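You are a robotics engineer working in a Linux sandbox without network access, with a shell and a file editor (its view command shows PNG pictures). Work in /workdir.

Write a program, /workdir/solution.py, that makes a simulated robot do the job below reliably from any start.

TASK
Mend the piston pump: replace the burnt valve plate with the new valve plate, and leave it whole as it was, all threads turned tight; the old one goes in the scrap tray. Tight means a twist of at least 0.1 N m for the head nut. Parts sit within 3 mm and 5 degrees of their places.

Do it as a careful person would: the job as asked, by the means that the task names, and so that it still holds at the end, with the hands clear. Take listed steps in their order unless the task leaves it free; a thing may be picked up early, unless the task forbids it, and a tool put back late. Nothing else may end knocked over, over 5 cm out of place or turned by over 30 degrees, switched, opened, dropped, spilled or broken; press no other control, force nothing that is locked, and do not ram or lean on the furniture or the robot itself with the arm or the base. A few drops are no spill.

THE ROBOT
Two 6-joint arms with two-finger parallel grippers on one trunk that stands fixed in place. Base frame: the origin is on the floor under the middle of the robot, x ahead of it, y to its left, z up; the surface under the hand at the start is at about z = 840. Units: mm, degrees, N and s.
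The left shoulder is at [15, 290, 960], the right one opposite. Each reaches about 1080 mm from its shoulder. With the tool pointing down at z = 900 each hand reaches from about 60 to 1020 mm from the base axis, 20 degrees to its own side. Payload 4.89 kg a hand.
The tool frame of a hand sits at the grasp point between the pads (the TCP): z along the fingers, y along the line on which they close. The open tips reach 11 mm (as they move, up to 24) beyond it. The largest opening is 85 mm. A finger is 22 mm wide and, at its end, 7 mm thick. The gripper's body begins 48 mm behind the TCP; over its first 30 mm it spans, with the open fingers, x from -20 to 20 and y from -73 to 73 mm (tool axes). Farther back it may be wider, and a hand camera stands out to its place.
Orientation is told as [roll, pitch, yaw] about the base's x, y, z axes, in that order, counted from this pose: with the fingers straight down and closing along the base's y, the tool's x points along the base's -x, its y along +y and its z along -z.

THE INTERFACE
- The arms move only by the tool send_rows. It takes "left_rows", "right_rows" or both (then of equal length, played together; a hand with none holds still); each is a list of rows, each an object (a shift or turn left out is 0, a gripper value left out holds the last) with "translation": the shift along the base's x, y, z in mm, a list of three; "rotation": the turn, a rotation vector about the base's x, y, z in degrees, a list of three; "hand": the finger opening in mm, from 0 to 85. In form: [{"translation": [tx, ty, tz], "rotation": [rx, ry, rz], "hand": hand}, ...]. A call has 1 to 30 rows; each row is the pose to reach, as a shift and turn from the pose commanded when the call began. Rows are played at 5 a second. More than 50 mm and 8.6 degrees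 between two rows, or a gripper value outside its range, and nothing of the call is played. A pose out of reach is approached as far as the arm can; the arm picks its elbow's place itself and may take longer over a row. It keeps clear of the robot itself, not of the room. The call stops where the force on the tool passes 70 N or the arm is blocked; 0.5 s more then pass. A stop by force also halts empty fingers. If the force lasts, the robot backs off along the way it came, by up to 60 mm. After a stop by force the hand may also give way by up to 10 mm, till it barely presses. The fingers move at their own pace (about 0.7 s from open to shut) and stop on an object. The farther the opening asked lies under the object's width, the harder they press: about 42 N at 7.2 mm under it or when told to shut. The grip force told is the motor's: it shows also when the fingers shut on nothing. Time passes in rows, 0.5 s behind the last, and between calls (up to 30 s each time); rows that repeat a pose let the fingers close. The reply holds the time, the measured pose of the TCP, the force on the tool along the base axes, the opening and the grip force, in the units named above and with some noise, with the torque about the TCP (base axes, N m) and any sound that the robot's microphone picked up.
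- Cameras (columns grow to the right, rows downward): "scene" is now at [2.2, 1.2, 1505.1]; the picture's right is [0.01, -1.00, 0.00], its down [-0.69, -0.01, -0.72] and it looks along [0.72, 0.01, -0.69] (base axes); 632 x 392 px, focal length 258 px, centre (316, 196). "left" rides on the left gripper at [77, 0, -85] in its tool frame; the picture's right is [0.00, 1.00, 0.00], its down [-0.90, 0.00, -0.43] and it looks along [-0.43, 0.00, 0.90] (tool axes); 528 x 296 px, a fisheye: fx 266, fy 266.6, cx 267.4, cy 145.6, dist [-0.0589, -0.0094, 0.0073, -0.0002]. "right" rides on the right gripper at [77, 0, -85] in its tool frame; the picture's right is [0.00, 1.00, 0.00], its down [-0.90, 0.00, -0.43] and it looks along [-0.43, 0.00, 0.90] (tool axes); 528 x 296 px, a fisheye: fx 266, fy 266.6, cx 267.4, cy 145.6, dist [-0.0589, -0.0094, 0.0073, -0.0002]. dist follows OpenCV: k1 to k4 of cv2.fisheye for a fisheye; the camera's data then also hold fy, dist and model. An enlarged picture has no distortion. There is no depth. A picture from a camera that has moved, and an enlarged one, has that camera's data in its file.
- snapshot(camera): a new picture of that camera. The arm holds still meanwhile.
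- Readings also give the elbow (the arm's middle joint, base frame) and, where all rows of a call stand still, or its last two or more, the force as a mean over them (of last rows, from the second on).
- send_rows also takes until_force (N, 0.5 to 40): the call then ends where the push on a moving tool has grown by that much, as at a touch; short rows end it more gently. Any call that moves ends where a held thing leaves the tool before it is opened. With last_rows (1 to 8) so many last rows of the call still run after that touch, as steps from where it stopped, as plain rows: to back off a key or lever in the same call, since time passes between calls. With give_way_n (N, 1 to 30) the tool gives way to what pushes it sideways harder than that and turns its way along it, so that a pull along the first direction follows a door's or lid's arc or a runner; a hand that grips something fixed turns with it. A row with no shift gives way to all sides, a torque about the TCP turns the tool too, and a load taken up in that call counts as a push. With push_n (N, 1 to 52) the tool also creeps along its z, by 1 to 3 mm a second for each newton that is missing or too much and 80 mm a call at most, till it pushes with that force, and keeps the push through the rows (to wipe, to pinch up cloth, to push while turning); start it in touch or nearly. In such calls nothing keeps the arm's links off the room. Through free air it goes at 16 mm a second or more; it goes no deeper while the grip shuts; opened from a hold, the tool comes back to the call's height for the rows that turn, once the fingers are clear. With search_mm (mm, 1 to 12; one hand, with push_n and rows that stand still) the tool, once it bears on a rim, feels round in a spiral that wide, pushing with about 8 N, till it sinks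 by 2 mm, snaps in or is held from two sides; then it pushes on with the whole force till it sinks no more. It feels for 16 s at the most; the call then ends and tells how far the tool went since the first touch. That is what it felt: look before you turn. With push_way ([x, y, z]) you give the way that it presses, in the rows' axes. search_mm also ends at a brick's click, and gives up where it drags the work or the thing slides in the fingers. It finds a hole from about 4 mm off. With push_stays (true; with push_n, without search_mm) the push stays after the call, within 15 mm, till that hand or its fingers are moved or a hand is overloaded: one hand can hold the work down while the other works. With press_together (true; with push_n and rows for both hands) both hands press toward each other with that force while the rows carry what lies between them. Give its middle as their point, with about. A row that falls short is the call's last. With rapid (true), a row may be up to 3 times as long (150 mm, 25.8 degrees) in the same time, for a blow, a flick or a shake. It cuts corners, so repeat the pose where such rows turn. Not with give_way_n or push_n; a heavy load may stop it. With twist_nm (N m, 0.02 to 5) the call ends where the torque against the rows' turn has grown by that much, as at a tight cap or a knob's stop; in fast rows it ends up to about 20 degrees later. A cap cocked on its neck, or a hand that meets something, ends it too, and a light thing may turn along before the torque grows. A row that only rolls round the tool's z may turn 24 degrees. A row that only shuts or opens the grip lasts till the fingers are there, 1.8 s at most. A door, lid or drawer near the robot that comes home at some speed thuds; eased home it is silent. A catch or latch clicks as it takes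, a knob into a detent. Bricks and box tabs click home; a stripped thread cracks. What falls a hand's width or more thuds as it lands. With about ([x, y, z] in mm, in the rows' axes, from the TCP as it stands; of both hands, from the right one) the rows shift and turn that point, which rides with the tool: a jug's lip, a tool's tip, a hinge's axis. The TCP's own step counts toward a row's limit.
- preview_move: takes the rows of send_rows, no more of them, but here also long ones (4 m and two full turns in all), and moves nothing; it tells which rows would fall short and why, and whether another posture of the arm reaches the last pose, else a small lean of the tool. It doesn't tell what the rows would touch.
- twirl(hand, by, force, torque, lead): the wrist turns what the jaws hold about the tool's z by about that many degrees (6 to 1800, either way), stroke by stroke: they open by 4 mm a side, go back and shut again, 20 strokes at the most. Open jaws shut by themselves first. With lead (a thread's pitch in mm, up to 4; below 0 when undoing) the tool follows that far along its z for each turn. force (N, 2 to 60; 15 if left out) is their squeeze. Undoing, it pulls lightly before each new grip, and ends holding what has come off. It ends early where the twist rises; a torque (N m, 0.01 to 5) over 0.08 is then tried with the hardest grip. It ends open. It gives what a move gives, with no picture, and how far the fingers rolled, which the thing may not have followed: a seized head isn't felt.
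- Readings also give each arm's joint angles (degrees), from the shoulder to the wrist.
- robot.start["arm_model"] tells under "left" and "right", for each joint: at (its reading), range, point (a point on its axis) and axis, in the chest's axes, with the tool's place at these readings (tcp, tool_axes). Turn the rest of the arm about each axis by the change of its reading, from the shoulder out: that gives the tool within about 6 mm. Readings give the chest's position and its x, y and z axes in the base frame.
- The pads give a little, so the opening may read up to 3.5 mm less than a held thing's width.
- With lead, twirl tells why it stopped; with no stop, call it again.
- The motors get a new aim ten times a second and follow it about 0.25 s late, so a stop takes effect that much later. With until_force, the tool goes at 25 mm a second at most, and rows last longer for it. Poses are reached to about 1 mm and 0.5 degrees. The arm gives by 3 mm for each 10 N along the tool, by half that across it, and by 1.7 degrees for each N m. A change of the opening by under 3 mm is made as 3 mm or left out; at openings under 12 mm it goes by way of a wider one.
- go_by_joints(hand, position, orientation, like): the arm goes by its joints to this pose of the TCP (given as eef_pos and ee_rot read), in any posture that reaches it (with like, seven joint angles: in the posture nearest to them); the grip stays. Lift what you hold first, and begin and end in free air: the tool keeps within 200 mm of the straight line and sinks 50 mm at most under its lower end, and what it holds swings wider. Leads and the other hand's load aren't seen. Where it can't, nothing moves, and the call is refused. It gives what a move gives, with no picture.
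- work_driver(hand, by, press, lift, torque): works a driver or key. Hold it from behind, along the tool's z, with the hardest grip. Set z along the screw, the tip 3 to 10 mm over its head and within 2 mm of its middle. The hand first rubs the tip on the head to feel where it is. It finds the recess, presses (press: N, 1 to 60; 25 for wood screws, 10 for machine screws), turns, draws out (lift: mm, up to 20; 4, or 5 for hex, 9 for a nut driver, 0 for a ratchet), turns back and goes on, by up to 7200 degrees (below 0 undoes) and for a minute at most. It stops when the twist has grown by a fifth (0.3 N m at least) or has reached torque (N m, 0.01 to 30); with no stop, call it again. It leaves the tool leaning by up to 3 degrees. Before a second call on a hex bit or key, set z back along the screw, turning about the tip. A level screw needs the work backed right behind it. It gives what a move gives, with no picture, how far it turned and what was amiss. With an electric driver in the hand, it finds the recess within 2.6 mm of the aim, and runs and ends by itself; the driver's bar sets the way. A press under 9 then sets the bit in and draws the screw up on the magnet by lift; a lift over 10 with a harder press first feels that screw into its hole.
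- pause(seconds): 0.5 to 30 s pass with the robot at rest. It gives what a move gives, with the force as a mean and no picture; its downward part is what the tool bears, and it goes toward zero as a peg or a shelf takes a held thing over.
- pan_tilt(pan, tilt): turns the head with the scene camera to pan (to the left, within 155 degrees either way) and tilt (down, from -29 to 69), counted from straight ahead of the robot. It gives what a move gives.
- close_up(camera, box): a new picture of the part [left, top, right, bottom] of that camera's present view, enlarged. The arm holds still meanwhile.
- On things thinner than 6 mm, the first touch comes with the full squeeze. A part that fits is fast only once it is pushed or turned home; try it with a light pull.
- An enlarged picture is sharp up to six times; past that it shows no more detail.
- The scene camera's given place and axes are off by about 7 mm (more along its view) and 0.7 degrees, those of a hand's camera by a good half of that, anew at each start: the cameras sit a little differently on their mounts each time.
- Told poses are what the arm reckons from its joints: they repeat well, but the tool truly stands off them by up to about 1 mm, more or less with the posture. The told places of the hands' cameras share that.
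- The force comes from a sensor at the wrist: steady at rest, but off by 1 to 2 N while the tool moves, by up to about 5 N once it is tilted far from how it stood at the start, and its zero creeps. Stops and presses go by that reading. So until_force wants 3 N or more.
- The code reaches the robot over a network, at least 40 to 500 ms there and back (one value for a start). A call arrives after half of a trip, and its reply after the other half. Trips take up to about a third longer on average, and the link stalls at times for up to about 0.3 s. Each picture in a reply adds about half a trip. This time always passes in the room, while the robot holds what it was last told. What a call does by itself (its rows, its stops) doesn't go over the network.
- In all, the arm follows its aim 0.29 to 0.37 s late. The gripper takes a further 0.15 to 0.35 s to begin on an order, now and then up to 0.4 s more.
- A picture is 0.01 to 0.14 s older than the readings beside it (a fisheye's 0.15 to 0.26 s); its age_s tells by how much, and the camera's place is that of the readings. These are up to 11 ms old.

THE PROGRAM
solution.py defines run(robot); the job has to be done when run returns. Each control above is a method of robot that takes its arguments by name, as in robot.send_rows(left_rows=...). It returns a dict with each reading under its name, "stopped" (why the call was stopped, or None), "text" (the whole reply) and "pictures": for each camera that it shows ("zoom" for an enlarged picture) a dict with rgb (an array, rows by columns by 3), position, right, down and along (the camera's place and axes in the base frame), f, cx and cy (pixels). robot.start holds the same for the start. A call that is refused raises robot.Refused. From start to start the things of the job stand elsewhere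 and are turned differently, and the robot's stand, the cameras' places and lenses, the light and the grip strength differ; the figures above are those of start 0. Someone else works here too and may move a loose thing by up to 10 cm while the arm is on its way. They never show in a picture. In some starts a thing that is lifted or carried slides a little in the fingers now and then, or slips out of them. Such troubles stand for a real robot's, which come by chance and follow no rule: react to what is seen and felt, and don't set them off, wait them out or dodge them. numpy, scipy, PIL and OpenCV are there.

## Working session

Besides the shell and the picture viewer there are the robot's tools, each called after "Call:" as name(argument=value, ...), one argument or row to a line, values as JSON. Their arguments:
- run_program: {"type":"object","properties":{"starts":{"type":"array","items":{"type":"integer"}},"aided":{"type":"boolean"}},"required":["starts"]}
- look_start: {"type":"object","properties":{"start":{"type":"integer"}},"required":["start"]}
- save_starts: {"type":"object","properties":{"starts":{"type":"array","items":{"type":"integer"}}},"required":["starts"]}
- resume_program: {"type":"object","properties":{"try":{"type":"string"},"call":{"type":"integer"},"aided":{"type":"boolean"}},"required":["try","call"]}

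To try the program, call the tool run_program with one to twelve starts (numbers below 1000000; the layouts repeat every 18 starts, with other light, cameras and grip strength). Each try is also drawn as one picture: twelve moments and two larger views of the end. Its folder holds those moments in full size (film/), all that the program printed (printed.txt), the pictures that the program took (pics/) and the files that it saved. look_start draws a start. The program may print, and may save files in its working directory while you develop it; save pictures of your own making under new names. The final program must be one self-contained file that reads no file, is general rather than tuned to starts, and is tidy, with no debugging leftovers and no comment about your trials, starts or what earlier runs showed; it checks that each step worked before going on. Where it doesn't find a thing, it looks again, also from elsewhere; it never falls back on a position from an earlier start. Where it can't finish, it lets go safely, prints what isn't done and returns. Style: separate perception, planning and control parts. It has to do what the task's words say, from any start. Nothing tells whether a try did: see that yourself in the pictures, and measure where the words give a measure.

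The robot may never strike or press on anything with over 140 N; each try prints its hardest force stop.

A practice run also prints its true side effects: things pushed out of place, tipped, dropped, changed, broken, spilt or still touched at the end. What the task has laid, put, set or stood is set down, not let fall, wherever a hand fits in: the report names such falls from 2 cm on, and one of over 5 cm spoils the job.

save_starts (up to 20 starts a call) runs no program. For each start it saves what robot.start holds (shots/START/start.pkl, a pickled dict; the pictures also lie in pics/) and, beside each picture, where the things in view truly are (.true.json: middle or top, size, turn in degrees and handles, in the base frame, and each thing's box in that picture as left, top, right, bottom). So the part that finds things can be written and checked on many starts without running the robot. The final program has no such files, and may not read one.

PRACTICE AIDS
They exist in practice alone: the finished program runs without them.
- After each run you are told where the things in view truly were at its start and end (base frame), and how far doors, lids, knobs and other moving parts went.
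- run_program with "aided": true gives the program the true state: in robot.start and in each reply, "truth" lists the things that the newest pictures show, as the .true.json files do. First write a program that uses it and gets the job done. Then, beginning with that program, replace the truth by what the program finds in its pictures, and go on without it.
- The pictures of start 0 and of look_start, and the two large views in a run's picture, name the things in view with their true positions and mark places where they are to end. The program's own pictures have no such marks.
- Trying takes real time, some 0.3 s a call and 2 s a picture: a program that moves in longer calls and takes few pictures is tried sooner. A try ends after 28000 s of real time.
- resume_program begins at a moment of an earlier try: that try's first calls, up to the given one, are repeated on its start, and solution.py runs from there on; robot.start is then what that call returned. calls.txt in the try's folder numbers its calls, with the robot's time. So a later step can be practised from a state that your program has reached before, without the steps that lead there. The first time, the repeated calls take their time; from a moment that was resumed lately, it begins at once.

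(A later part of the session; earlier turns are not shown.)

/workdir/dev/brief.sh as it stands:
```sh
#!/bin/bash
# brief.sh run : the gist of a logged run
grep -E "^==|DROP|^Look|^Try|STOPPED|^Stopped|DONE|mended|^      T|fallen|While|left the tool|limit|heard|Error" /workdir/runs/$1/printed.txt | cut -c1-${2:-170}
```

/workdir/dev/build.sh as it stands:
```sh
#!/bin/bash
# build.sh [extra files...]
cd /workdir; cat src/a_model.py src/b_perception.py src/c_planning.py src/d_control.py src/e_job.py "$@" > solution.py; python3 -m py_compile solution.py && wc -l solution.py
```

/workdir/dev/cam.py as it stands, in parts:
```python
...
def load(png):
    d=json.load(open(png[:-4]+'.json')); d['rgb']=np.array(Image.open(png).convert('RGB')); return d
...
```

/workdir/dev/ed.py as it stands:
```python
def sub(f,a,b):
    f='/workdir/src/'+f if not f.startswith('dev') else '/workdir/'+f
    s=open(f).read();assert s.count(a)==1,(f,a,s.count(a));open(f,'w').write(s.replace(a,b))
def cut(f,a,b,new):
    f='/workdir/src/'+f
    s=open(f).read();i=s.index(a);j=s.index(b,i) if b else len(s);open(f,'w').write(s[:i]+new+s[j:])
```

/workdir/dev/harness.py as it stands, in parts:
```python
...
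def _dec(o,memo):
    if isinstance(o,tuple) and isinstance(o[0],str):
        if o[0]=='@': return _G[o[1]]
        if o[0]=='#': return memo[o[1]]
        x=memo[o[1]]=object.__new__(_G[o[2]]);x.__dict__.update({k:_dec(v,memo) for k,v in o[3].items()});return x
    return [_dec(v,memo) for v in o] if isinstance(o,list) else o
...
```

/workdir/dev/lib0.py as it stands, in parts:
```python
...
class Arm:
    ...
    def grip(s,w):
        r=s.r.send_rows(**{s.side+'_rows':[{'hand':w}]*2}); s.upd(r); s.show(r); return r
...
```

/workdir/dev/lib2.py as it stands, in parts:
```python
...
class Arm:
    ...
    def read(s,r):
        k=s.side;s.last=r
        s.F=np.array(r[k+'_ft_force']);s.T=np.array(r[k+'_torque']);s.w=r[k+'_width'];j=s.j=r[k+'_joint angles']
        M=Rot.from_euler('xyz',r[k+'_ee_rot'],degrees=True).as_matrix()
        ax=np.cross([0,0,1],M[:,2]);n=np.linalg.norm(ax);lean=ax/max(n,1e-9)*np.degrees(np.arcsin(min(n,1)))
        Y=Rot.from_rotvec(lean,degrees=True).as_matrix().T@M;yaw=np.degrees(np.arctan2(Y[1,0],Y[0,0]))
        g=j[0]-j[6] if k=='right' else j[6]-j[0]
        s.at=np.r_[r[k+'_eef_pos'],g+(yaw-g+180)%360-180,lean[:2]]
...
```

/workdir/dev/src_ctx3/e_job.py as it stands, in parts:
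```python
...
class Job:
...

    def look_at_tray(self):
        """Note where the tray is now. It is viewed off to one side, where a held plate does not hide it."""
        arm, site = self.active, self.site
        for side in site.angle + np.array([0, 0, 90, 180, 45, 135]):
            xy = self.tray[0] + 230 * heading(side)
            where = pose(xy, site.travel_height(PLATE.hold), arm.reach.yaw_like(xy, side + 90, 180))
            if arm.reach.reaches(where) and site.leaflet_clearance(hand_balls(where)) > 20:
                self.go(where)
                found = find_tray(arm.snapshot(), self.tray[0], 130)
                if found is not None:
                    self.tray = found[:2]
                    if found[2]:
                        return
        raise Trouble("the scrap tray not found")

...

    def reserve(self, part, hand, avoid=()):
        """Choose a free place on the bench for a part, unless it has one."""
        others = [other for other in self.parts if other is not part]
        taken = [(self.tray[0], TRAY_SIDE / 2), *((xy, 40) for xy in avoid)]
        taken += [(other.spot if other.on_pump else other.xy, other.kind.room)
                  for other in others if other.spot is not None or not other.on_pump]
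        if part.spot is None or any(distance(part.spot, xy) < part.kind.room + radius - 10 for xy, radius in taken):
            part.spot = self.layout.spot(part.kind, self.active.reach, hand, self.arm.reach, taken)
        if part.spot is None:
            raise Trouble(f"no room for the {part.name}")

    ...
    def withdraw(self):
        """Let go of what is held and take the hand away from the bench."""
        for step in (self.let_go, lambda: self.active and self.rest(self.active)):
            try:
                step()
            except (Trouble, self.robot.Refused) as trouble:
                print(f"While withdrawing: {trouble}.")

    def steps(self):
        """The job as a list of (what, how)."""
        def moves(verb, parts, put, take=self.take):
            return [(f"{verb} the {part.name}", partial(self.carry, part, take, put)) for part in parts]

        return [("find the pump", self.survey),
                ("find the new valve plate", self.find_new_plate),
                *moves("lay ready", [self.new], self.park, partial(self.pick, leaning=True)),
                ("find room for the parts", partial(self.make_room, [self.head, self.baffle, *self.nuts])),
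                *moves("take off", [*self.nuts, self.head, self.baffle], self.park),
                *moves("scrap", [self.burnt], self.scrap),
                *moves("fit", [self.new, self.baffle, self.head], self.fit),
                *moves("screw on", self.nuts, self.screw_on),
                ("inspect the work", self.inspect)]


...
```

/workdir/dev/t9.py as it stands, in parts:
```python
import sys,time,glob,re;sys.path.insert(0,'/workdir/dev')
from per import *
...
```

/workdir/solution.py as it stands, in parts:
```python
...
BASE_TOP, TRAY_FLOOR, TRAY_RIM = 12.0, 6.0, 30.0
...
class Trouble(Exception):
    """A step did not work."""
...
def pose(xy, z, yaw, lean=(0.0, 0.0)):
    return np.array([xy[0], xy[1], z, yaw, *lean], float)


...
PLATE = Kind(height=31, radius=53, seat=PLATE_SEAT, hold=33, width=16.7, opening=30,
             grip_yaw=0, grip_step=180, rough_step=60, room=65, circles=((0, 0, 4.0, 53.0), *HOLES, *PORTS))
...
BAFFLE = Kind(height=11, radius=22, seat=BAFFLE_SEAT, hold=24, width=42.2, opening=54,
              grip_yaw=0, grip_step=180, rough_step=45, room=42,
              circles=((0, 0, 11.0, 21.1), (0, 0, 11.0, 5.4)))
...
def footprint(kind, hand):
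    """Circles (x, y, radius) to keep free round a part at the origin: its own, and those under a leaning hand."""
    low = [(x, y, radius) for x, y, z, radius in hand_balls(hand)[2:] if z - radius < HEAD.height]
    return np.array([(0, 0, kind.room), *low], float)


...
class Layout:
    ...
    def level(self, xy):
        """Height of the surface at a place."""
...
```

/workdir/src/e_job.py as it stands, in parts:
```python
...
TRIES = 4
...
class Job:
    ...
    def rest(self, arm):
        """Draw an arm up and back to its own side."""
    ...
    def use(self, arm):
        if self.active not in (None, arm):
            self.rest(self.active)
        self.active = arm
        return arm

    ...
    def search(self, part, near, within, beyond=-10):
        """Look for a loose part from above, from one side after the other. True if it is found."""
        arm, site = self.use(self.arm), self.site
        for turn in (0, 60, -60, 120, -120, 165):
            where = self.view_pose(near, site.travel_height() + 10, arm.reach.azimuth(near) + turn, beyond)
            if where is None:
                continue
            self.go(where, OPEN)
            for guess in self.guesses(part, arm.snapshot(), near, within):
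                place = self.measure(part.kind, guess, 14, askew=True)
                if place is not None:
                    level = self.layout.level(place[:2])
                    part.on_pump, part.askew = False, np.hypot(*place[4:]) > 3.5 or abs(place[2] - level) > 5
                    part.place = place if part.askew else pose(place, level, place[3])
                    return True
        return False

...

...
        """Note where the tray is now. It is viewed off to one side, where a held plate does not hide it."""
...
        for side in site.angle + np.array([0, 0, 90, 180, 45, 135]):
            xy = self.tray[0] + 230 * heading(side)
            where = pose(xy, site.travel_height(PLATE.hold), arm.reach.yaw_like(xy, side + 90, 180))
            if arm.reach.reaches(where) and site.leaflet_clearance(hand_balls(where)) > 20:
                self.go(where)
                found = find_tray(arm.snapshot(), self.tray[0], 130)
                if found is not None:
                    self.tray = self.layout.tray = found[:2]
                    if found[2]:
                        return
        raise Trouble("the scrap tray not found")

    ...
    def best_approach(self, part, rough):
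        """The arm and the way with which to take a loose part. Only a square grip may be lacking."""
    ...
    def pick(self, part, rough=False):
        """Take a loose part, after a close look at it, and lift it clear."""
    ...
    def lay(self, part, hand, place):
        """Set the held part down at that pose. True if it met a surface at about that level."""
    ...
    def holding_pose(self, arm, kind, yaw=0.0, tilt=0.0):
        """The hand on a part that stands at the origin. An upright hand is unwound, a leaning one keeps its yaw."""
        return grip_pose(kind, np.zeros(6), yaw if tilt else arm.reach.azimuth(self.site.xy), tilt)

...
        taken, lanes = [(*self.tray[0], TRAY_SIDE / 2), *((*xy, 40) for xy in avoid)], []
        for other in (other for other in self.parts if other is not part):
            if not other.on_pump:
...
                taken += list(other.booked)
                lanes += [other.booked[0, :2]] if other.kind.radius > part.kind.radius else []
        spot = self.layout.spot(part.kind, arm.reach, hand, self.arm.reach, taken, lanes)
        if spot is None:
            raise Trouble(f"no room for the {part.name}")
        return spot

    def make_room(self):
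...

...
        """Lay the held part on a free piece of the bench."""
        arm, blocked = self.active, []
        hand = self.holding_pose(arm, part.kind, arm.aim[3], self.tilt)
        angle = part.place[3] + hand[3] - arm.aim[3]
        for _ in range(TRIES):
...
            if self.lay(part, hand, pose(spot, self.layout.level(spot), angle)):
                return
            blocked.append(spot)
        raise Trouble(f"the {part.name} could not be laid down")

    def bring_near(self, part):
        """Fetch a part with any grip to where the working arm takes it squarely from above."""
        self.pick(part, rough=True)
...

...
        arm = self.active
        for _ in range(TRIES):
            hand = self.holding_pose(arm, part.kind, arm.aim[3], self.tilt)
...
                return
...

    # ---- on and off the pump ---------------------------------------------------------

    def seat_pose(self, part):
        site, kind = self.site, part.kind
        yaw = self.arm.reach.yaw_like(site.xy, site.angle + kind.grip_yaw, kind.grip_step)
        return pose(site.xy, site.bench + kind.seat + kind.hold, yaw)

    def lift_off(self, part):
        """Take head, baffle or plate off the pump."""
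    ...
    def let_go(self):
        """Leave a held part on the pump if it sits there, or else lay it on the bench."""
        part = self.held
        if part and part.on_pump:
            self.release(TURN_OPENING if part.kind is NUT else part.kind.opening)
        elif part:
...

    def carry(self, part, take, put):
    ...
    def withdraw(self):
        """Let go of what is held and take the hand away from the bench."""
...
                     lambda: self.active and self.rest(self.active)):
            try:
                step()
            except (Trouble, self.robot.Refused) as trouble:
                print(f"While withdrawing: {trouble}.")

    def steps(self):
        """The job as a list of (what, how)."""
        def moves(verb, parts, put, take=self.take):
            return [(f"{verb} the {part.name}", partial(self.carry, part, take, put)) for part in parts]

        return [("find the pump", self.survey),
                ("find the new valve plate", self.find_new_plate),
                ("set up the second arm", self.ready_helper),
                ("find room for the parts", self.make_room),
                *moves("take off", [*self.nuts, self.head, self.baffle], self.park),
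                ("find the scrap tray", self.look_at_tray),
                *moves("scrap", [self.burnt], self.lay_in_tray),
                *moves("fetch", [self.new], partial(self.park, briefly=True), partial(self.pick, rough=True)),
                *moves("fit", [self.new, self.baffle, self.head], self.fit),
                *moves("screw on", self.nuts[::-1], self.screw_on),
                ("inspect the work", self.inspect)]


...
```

Call:
run_program(
  starts=[3],
  aided=true,
)

```text
start 3: the program ran to its end; ended at 609 s after 146 calls; force stops 0; side effects: ve baffle is still touched; picture: runs/027_start3/film.png
truly, at the start (base frame, mm): valve plate middle [941.0, -49.0, 857.0], turned 92.0 degrees; pad head middle [725.0, -100.0, 1000.0], turned 180.0 degrees; head nut middle [697.0, -134.0, 1015.0], turned 180.0 degrees; head nut middle [753.0, -134.0, 1015.0], turned 180.0 degrees; head nut middle [759.0, -72.0, 1015.0], turned 180.0 degrees; head nut middle [691.0, -72.0, 1015.0], turned 180.0 degrees; burnt valve plate middle [725.0, -100.0, 983.0], turned 180.0 degrees; scrap top [542.0, -25.0, 846.0], turned 180.0 degrees; vice jaw middle [260.0, -90.0, 910.0], slid to 0.0 (shut 0.0, open 80.0); scrap tray middle [542.0, -25.0, 856.0], turned 180.0 degrees; vice screw bar middle [185.0, -90.0, 886.0], turned to 0.0 degrees (shut 0.0, open 200.0)
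truly, at the end (base frame, mm): valve plate middle [941.0, -49.0, 857.0], turned 92.0 degrees; oil baffle middle [361.0, -480.0, 1263.0], turned -28.0 degrees; pad head middle [454.0, -364.0, 868.0], turned 105.0 degrees; head nut middle [364.0, -270.0, 849.0], turned -105.0 degrees; head nut middle [425.0, -250.0, 849.0], turned -105.0 degrees; head nut middle [369.0, -444.0, 849.0], turned -45.0 degrees; head nut middle [414.0, -489.0, 849.0], turned -105.0 degrees; burnt valve plate middle [725.0, -100.0, 983.0], turned -180.0 degrees; scrap top [542.0, -25.0, 846.0], turned 180.0 degrees
truly, parts that move: vice jaw slides from 0 (shut) to 80 (open) mm: 0 at the start, 0 to 0 on the way, 0 at the end; vice screw bar turns from 0 (shut) to 200 (open) degrees: 0 at the start, 0 to 0 on the way, 0 at the end; spare ring pliers grip turns from 0 (shut) to 9 (open) degrees: -0 at the start, -0 to -0 on the way, -0 at the end; left carton flap turns from 0 (shut) to 190 (open) degrees: 100 at the start, 100 to 100 on the way, 100 at the end
4
131 550.8 r fingers<clasp<lift_off 1 [725.3, -99.3, 1012.1] [0.1, 0.0, 0.1] F [0.0, 0.6, 0.5] Tz -0.01 w 41.6 25   real 767
132 553.2 r feel<lift_off<take 7 [725.3, -99.1, 1042.7] [0.1, 0.0, 0.1] F [-0.2, 0.6, -0.9] Tz -0.03 w 41.6 26   real 771
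DROP at [ 657. -123. 1069.   15.    0.    0.]
133 557.2 r move<travel<go 10 [589.7, -146.8, 1069.1] [0.1, 0.0, 15.1] F [-0.1, 0.0, -0.5] Tz -0.02 w 67.1 0  {'heard': 'thud'} real 775
134 pause move<travel<go {'seconds': 0.5} real 776
Looking for the oil baffle: dev drop.
135 559.9 r move<back_out<find_again 1 [589.5, -147.1, 1080.7] [0.1, 0.0, 15.1] F [-0.1, 0.1, 0.1] Tz -0.03 w 67.1 0   real 777
136 562.5 r move<travel<go 1 [580.1, -149.6, 1090.7] [0.1, 0.0, 14.1] F [0.4, 0.6, -0.1] Tz 0.0 w 85.1 0   real 779
137 snapshot snapshot<search<find_again {'camera': 'right'} real 780
138 close_up close_up<measure<search {'camera': 'right', 'box': [218, 92, 298, 172]} real 782
    measure_disc [[640.1, -141.4, 850.6, 0.0, 0.0, 0.0], 14] -> [638.6, -142.63, 854.58, -0.01, -1.53, -11.61] 0.0s
    measure_fallen [[640.1, -141.4, 842.6, 0.0, 0.0, 0.0], 14] -> [638.6, -142.63, 854.58, -0.01, -1.53, -11.61] 0.3s
139 568.0 r move<travel<go 8 [627.4, -148.2, 1069.3] [-10.0, -26.9, 47.5] F [-0.5, 1.3, 0.1] Tz -0.11 w 85.1 0   real 786
140 569.8 r move<pick<bring_near 4 [627.1, -148.0, 946.8] [-10.1, -27.0, 47.5] F [-0.7, 1.1, 0.2] Tz -0.08 w 85.1 0   real 787
141 close_up close_up<measure<pick {'camera': 'right', 'box': [210, 24, 342, 156]} real 788
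    measure_disc [[638.6, -142.63, 854.58, -0.01, -1.53, -11.61], 14] -> [642.15, -143.44, 851.57, -0.01, 1.47, -16.14] 0.0s
    measure_fallen [[638.6, -142.63, 854.58, -0.01, -1.53, -11.61], 14] -> [642.15, -143.44, 851.57, -0.01, 1.47, -16.14] 0.3s
142 574.7 r feel<reach_down<pick 16 [629.0, -149.7, 874.1] [-11.8, -32.3, 48.3] F [-0.1, 1.4, 0.3] Tz -0.12 w 74.0 0   real 792
143 577.2 r fingers<clasp<pick 1 [629.0, -150.0, 875.3] [-11.7, -32.4, 48.3] F [-0.3, 1.3, 3.0] Tz -0.13 w 41.6 26   real 794
144 578.7 r move<lift<pick 3 [628.7, -150.0, 899.0] [-11.8, -32.3, 48.3] F [0.3, 1.5, -1.1] Tz -0.13 w 41.6 26   real 796
145 581.3 r move<lift<pick 8 [626.9, -148.3, 1068.4] [0.0, -20.0, 45.0] F [-0.2, 0.6, -0.5] Tz -0.05 w 41.6 26   real 799
Trying again: no room for the oil baffle.
STOPPED no room for the oil baffle
While withdrawing: no room for the oil baffle.
146 609.0 r move<travel<rest 16 [359.5, -479.3, 1290.0] [-0.1, 0.2, -37.2] F [0.5, 0.2, -0.3] Tz -0.02 w 41.6 25   real 854
```

```bash
cd /workdir && dev/brief.sh 027_start3 | grep -v "T \['head nut"
```

```text
== 0 find the pump after call 0
== 1 find the new valve plate after call 21
    measure_fallen [[937.34, -48.67, 842.6, 0.0, 0.0, 0.0], 14] -> [939.85, -47.69, 840.71, 271.87, -0.11, 0.54] 0.6s
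== 2 set up the second arm after call 24
== 3 find room for the parts after call 27
== 4 take off the head nut after call 27
DROP at [ 571. -249.  942.   15.    0.    0.]
Looking for the head nut: dev drop.
== 5 take off the head nut after call 59
== 6 take off the head nut after call 76
== 7 take off the head nut after call 93
== 8 take off the head after call 110
DROP at [ 725.  -99. 1106.   90.    0.    0.]
Looking for the head: dev drop.
      T ['pad head', [454.0, -364.0, 868.0], 105.0, 0, [840.0, 896.0]]
== 9 take off the oil baffle after call 128
DROP at [ 657. -123. 1069.   15.    0.    0.]
133 557.2 r move<travel<go 10 [589.7, -146.8, 1069.1] [0.1, 0.0, 15.1] F [-0.1, 0.0, -0.5] Tz -0.02 w 67.1 0  {'heard': 'thud'} real 775
Looking for the oil baffle: dev drop.
    measure_fallen [[640.1, -141.4, 842.6, 0.0, 0.0, 0.0], 14] -> [638.6, -142.63, 854.58, -0.01, -1.53, -11.61] 0.3s
    measure_fallen [[638.6, -142.63, 854.58, -0.01, -1.53, -11.61], 14] -> [642.15, -143.44, 851.57, -0.01, 1.47, -16.14] 0.3s
Trying again: no room for the oil baffle.
STOPPED no room for the oil baffle
While withdrawing: no room for the oil baffle.
```

```bash
cd /workdir && cat > /tmp/e9.py <<'EOF'
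import sys; sys.path.insert(0,'/workdir/dev')
from ed import *
J='e_job.py'
cut(J,'    def reserve(','    # ---- on and off','''    def free_spot(self, part, arm, hand, avoid=(), briefly=False):
        """A free place on the bench for a part. One that stays there keeps off the places and ways of others."""
        taken, lanes = [(*self.tray[0], TRAY_SIDE / 2), *((*xy, 40) for xy in avoid)], []
        for other in (other for other in self.parts if other is not part):
            if not other.on_pump:
                taken.append((*other.xy, other.kind.radius + 15 if briefly else other.kind.room))
            if other.booked is not None and not briefly:
                taken += list(other.booked)
                lanes += [other.booked[0, :2]] if other.kind.radius > part.kind.radius else []
        spot = self.layout.spot(part.kind, arm.reach, hand, self.arm.reach, taken, lanes)
        if spot is None:
            raise Trouble(f"no room for the {part.name}")
        return spot

    def make_room(self):
        """Book places for the parts before anything is undone. What is put back first lies nearest."""
        fetcher, way = self.best_approach(self.new, rough=True)
        holds = [(self.new, fetcher, self.holding_pose(fetcher, PLATE, way.grip[3], way.tilt))]
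        holds += [(part, self.arm, self.holding_pose(self.arm, part.kind))
                  for part in (self.head, self.baffle, *self.nuts[::-1])]
        for part, arm, hand in holds:
            part.booked = footprint(part.kind, hand) + [*self.free_spot(part, arm, hand), 0]

    def park(self, part, briefly=False):
        """Lay the held part on a free piece of the bench."""
        arm, blocked = self.active, []
        hand = self.holding_pose(arm, part.kind, arm.aim[3], self.tilt)
        angle = part.place[3] + hand[3] - arm.aim[3]
        for _ in range(TRIES):
            spot = self.free_spot(part, arm, hand, blocked, briefly)
            if self.lay(part, hand, pose(spot, self.layout.level(spot), angle)):
                return
            blocked.append(spot)
        raise Trouble(f"the {part.name} could not be laid down")

    def bring_near(self, part):
        """Fetch a part with any grip to where the working arm takes it squarely from above."""
        self.pick(part, rough=True)
        self.park(part, briefly=True)

    def lay_in_tray(self, part):
        arm = self.active
        for _ in range(TRIES):
            hand = self.holding_pose(arm, part.kind, arm.aim[3], self.tilt)
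            if self.lay(part, hand, pose(self.tray[0], self.site.bench + TRAY_FLOOR, 0)):
                return
            self.look_at_tray(arm)
        raise Trouble(f"the {part.name} does not go into the tray")

''')
sub(J,'''            part.booked = np.array([[*part.xy, part.kind.room]])
''','')
sub(J,'def look_at_tray(self):','def look_at_tray(self, arm=None):')
sub(J,'''        arm, site = self.use(self.arm), self.site
        for side in''','''        arm, site = self.use(arm or self.arm), self.site
        for side in''')
sub(J,'[self.burnt], self.scrap)','[self.burnt], self.lay_in_tray)')
sub(J,'[self.new], self.park, partial(self.pick, rough=True))','[self.new], partial(self.park, briefly=True), partial(self.pick, rough=True))')
sub(J,'''        elif part:
            self.park(part)
''','''        elif part:
            self.park(part, briefly=True)
''')
sub(J,'''        for step in (self.let_go, lambda: self.active and self.rest(self.active)):
''','''        for step in (self.let_go, lambda: self.held and self.lay_in_tray(self.held),
                     lambda: self.active and self.rest(self.active)):
''')
EOF
python3 /tmp/e9.py; dev/build.sh dev/log.py dev/harness.py; cat > /tmp/t.py <<'EOF'
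import time
exec(open('/workdir/solution.py').read())
job=_dec(pickle.load(open('/workdir/runs/027_start3/state_9.pkl','rb')),{})
b=job.baffle;b.on_pump=False
for yaw,tilt in ((45,20),(0,40),(-60,30),(90,30),(150,-20)):
  for br in (False,True):
    t=time.time()
    try: r=job.free_spot(b,job.arm,job.holding_pose(job.arm,BAFFLE,yaw,tilt),briefly=br)-job.site.xy
    except Trouble as e: r=e
    print(yaw,tilt,br,r,round(time.time()-t,1))
EOF
python3 /tmp/t.py; ls runs/027_start3; grep -n "^12[7-9] \|^130 " runs/027_start3/printed.txt | cut -c1-120; grep -E " 54[0-9]\.[0-9] s" runs/027_start3/calls.txt
```

```text
1528 solution.py
45 20 False no room for the oil baffle 7.5
45 20 True [-150.  -55.] 0.1
0 40 False no room for the oil baffle 7.0
0 40 True [-150.  -70.] 0.1
-60 30 False no room for the oil baffle 7.8
-60 30 True [-130. -165.] 0.1
90 30 False no room for the oil baffle 6.3
90 30 True [-150.  -55.] 0.1
150 -20 False [-135.  -70.] 0.1
150 -20 True [-125.  -70.] 0.1
calls.txt
film
film.png
pics
printed.txt
solution.py
state_4.pkl
state_8.pkl
state_9.pkl
190:127 538.6 r release<lay<park 4 [454.6, -363.5, 933.0] [0.0, 0.0, 15.4] F [-0.1, -0.3, -0.2] Tz -0.03 w 47.5 0   real
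191:128 541.1 r move<lay<park 7 [454.8, -363.8, 1105.7] [0.0, -0.1, 14.9] F [-0.2, -0.5, -0.3] Tz -0.03 w 47.5 0   real 
194:129 544.8 r move<travel<go 13 [725.1, -98.6, 1069.1] [-0.1, 0.1, 0.1] F [-0.6, -0.5, 0.1] Tz -0.02 w 53.6 0   real 7
195:130 548.4 r feel<reach_down<lift_off 13 [725.3, -99.4, 1012.0] [0.1, 0.0, 0.1] F [-0.1, 0.3, 0.3] Tz -0.01 w 53.6 0 
128 541.1 s send_rows
129 544.8 s send_rows
130 548.4 s send_rows
```

```bash
cd /workdir && echo "FROM=('/workdir/runs/027_start3',9)" >> dev/cfg.py && cat dev/cfg.py && dev/build.sh dev/log.py dev/harness.py dev/cfg.py
```

```text
UNTIL=15
DROPS={4:[lambda d,h,p:d>200 and h<80],
 8:[lambda d,h,p:h>195],
 9:[lambda d,h,p:d>70],
 11:[lambda d,h,p:d>110],
 13:[lambda d,h,p:d<15],
 15:[lambda d,h,p:d<130 and h>195]}
FROM=('/workdir/runs/027_start3',9)
1536 solution.py
```

Call:
resume_program(
  try="027_start3",
  call=128,
  aided=true,
)

```text
start 3: the program ran to its end; ended at 1196 s after 467 calls; force stops 0; side effects: none; picture: runs/028_start3/film.png
truly, at the start (base frame, mm): valve plate middle [941.0, -49.0, 857.0], turned 92.0 degrees; pad head middle [725.0, -100.0, 1000.0], turned 180.0 degrees; head nut middle [697.0, -134.0, 1015.0], turned 180.0 degrees; head nut middle [753.0, -134.0, 1015.0], turned 180.0 degrees; head nut middle [759.0, -72.0, 1015.0], turned 180.0 degrees; head nut middle [691.0, -72.0, 1015.0], turned 180.0 degrees; burnt valve plate middle [725.0, -100.0, 983.0], turned 180.0 degrees; scrap top [542.0, -25.0, 846.0], turned 180.0 degrees; vice jaw middle [260.0, -90.0, 910.0], slid to 0.0 (shut 0.0, open 80.0); scrap tray middle [542.0, -25.0, 856.0], turned 180.0 degrees; vice screw bar middle [185.0, -90.0, 886.0], turned to 0.0 degrees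 (shut 0.0, open 200.0)
truly, at the end (base frame, mm): valve plate middle [941.0, -49.0, 857.0], turned 92.0 degrees; oil baffle middle [407.0, -143.0, 861.0], turned -2.0 degrees; pad head middle [454.0, -364.0, 868.0], turned 105.0 degrees; head nut middle [364.0, -270.0, 849.0], turned -105.0 degrees; head nut middle [425.0, -250.0, 849.0], turned -105.0 degrees; head nut middle [369.0, -444.0, 849.0], turned -45.0 degrees; head nut middle [414.0, -489.0, 849.0], turned -105.0 degrees; burnt valve plate middle [725.0, -100.0, 983.0], turned -180.0 degrees; scrap top [542.0, -25.0, 846.0], turned 180.0 degrees
truly, parts that move: vice jaw slides from 0 (shut) to 80 (open) mm: 0 at the start, 0 to 0 on the way, 0 at the end; vice screw bar turns from 0 (shut) to 200 (open) degrees: 0 at the start, 0 to 0 on the way, 0 at the end; left carton flap turns from 0 (shut) to 190 (open) degrees: 100 at the start, 100 to 100 on the way, 100 at the end; spare ring pliers grip turns from 0 (shut) to 9 (open) degrees: -0 at the start, -0 to -0 on the way, -0 at the end
4
    measure_disc [[713.56, -285.34, 876.6, 0.0, 0.0, 0.0], 14] -> None 0.0s
    measure_disc [[713.56, -285.34, 868.6, 0.0, 0.0, 0.0], 14] -> None 0.0s
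    measure_disc [[713.56, -285.34, 860.6, 0.0, 0.0, 0.0], 14] -> None 0.0s
    measure_disc [[713.56, -285.34, 876.6, 0.0, 0.0, -9.0], 14] -> None 0.0s
    measure_fallen [[713.56, -285.34, 868.6, 0.0, 0.0, 0.0], 14] -> None 0.4s
461 close_up close_up<measure<search {'camera': 'right', 'box': [165, 16, 245, 96]} real 716
    measure_disc [[737.56, -283.84, 876.6, 0.0, 0.0, 0.0], 14] -> None 0.0s
    measure_disc [[737.56, -283.84, 868.6, 0.0, 0.0, 0.0], 14] -> None 0.0s
    measure_disc [[737.56, -283.84, 876.6, 0.0, -9.0, 9.0], 14] -> None 0.0s
    measure_disc [[737.56, -283.84, 868.6, 0.0, 0.0, 9.0], 14] -> None 0.0s
    measure_fallen [[737.56, -283.84, 868.6, 0.0, 0.0, 0.0], 14] -> None 0.4s
462 close_up close_up<measure<search {'camera': 'right', 'box': [274, 0, 354, 80]} real 718
    measure_disc [[671.56, -150.34, 850.6, 0.0, 0.0, 0.0], 14] -> None 0.0s
    measure_disc [[671.56, -150.34, 842.6, 0.0, 0.0, 0.0], 14] -> None 0.0s
    measure_disc [[671.56, -150.34, 834.6, 0.0, 0.0, 0.0], 14] -> None 0.1s
    measure_disc [[671.56, -150.34, 850.6, 0.0, -9.0, 0.0], 14] -> None 0.0s
    measure_fallen [[671.56, -150.34, 842.6, 0.0, 0.0, 0.0], 14] -> None 0.4s
463 close_up close_up<measure<search {'camera': 'right', 'box': [162, 96, 242, 176]} real 719
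    measure_disc [[835.06, -276.34, 886.6, 0.0, -9.0, 0.0], 14] -> None 0.1s
    measure_disc [[835.06, -276.34, 894.6, 0.0, -9.0, 9.0], 14] -> None 0.0s
    measure_disc [[835.06, -276.34, 902.6, 0.0, -9.0, 9.0], 14] -> None 0.0s
    measure_disc [[835.06, -276.34, 886.6, 0.0, 0.0, 0.0], 14] -> None 0.1s
    measure_fallen [[835.06, -276.34, 894.6, 0.0, 0.0, 0.0], 14] -> None 0.5s
464 1187.9 r move<travel<go 6 [778.4, -211.8, 1111.0] [-0.3, 0.1, 66.4] F [-0.2, 0.0, 0.4] Tz -0.02 w 85.1 0   real 721
465 snapshot snapshot<search<pick {'camera': 'right'} real 722
466 close_up close_up<measure<search {'camera': 'right', 'box': [161, 144, 275, 258]} real 724
    measure_disc [[827.56, -180.34, 1045.6, 0.0, 0.0, 0.0], 14] -> [822.49, -184.96, 1045.49, -0.0, -0.49, 0.12] 0.0s
    measure_fallen [[827.56, -180.34, 1037.6, 0.0, 0.0, 0.0], 14] -> [822.49, -184.96, 1045.49, -0.0, -0.49, 0.12] 0.3s
STOPPED the oil baffle could not be picked up
467 1195.3 r move<travel<rest 23 [359.9, -478.9, 1289.6] [0.4, -0.2, -37.4] F [0.5, 0.7, 0.0] Tz -0.03 w 85.1 0   real 728
```

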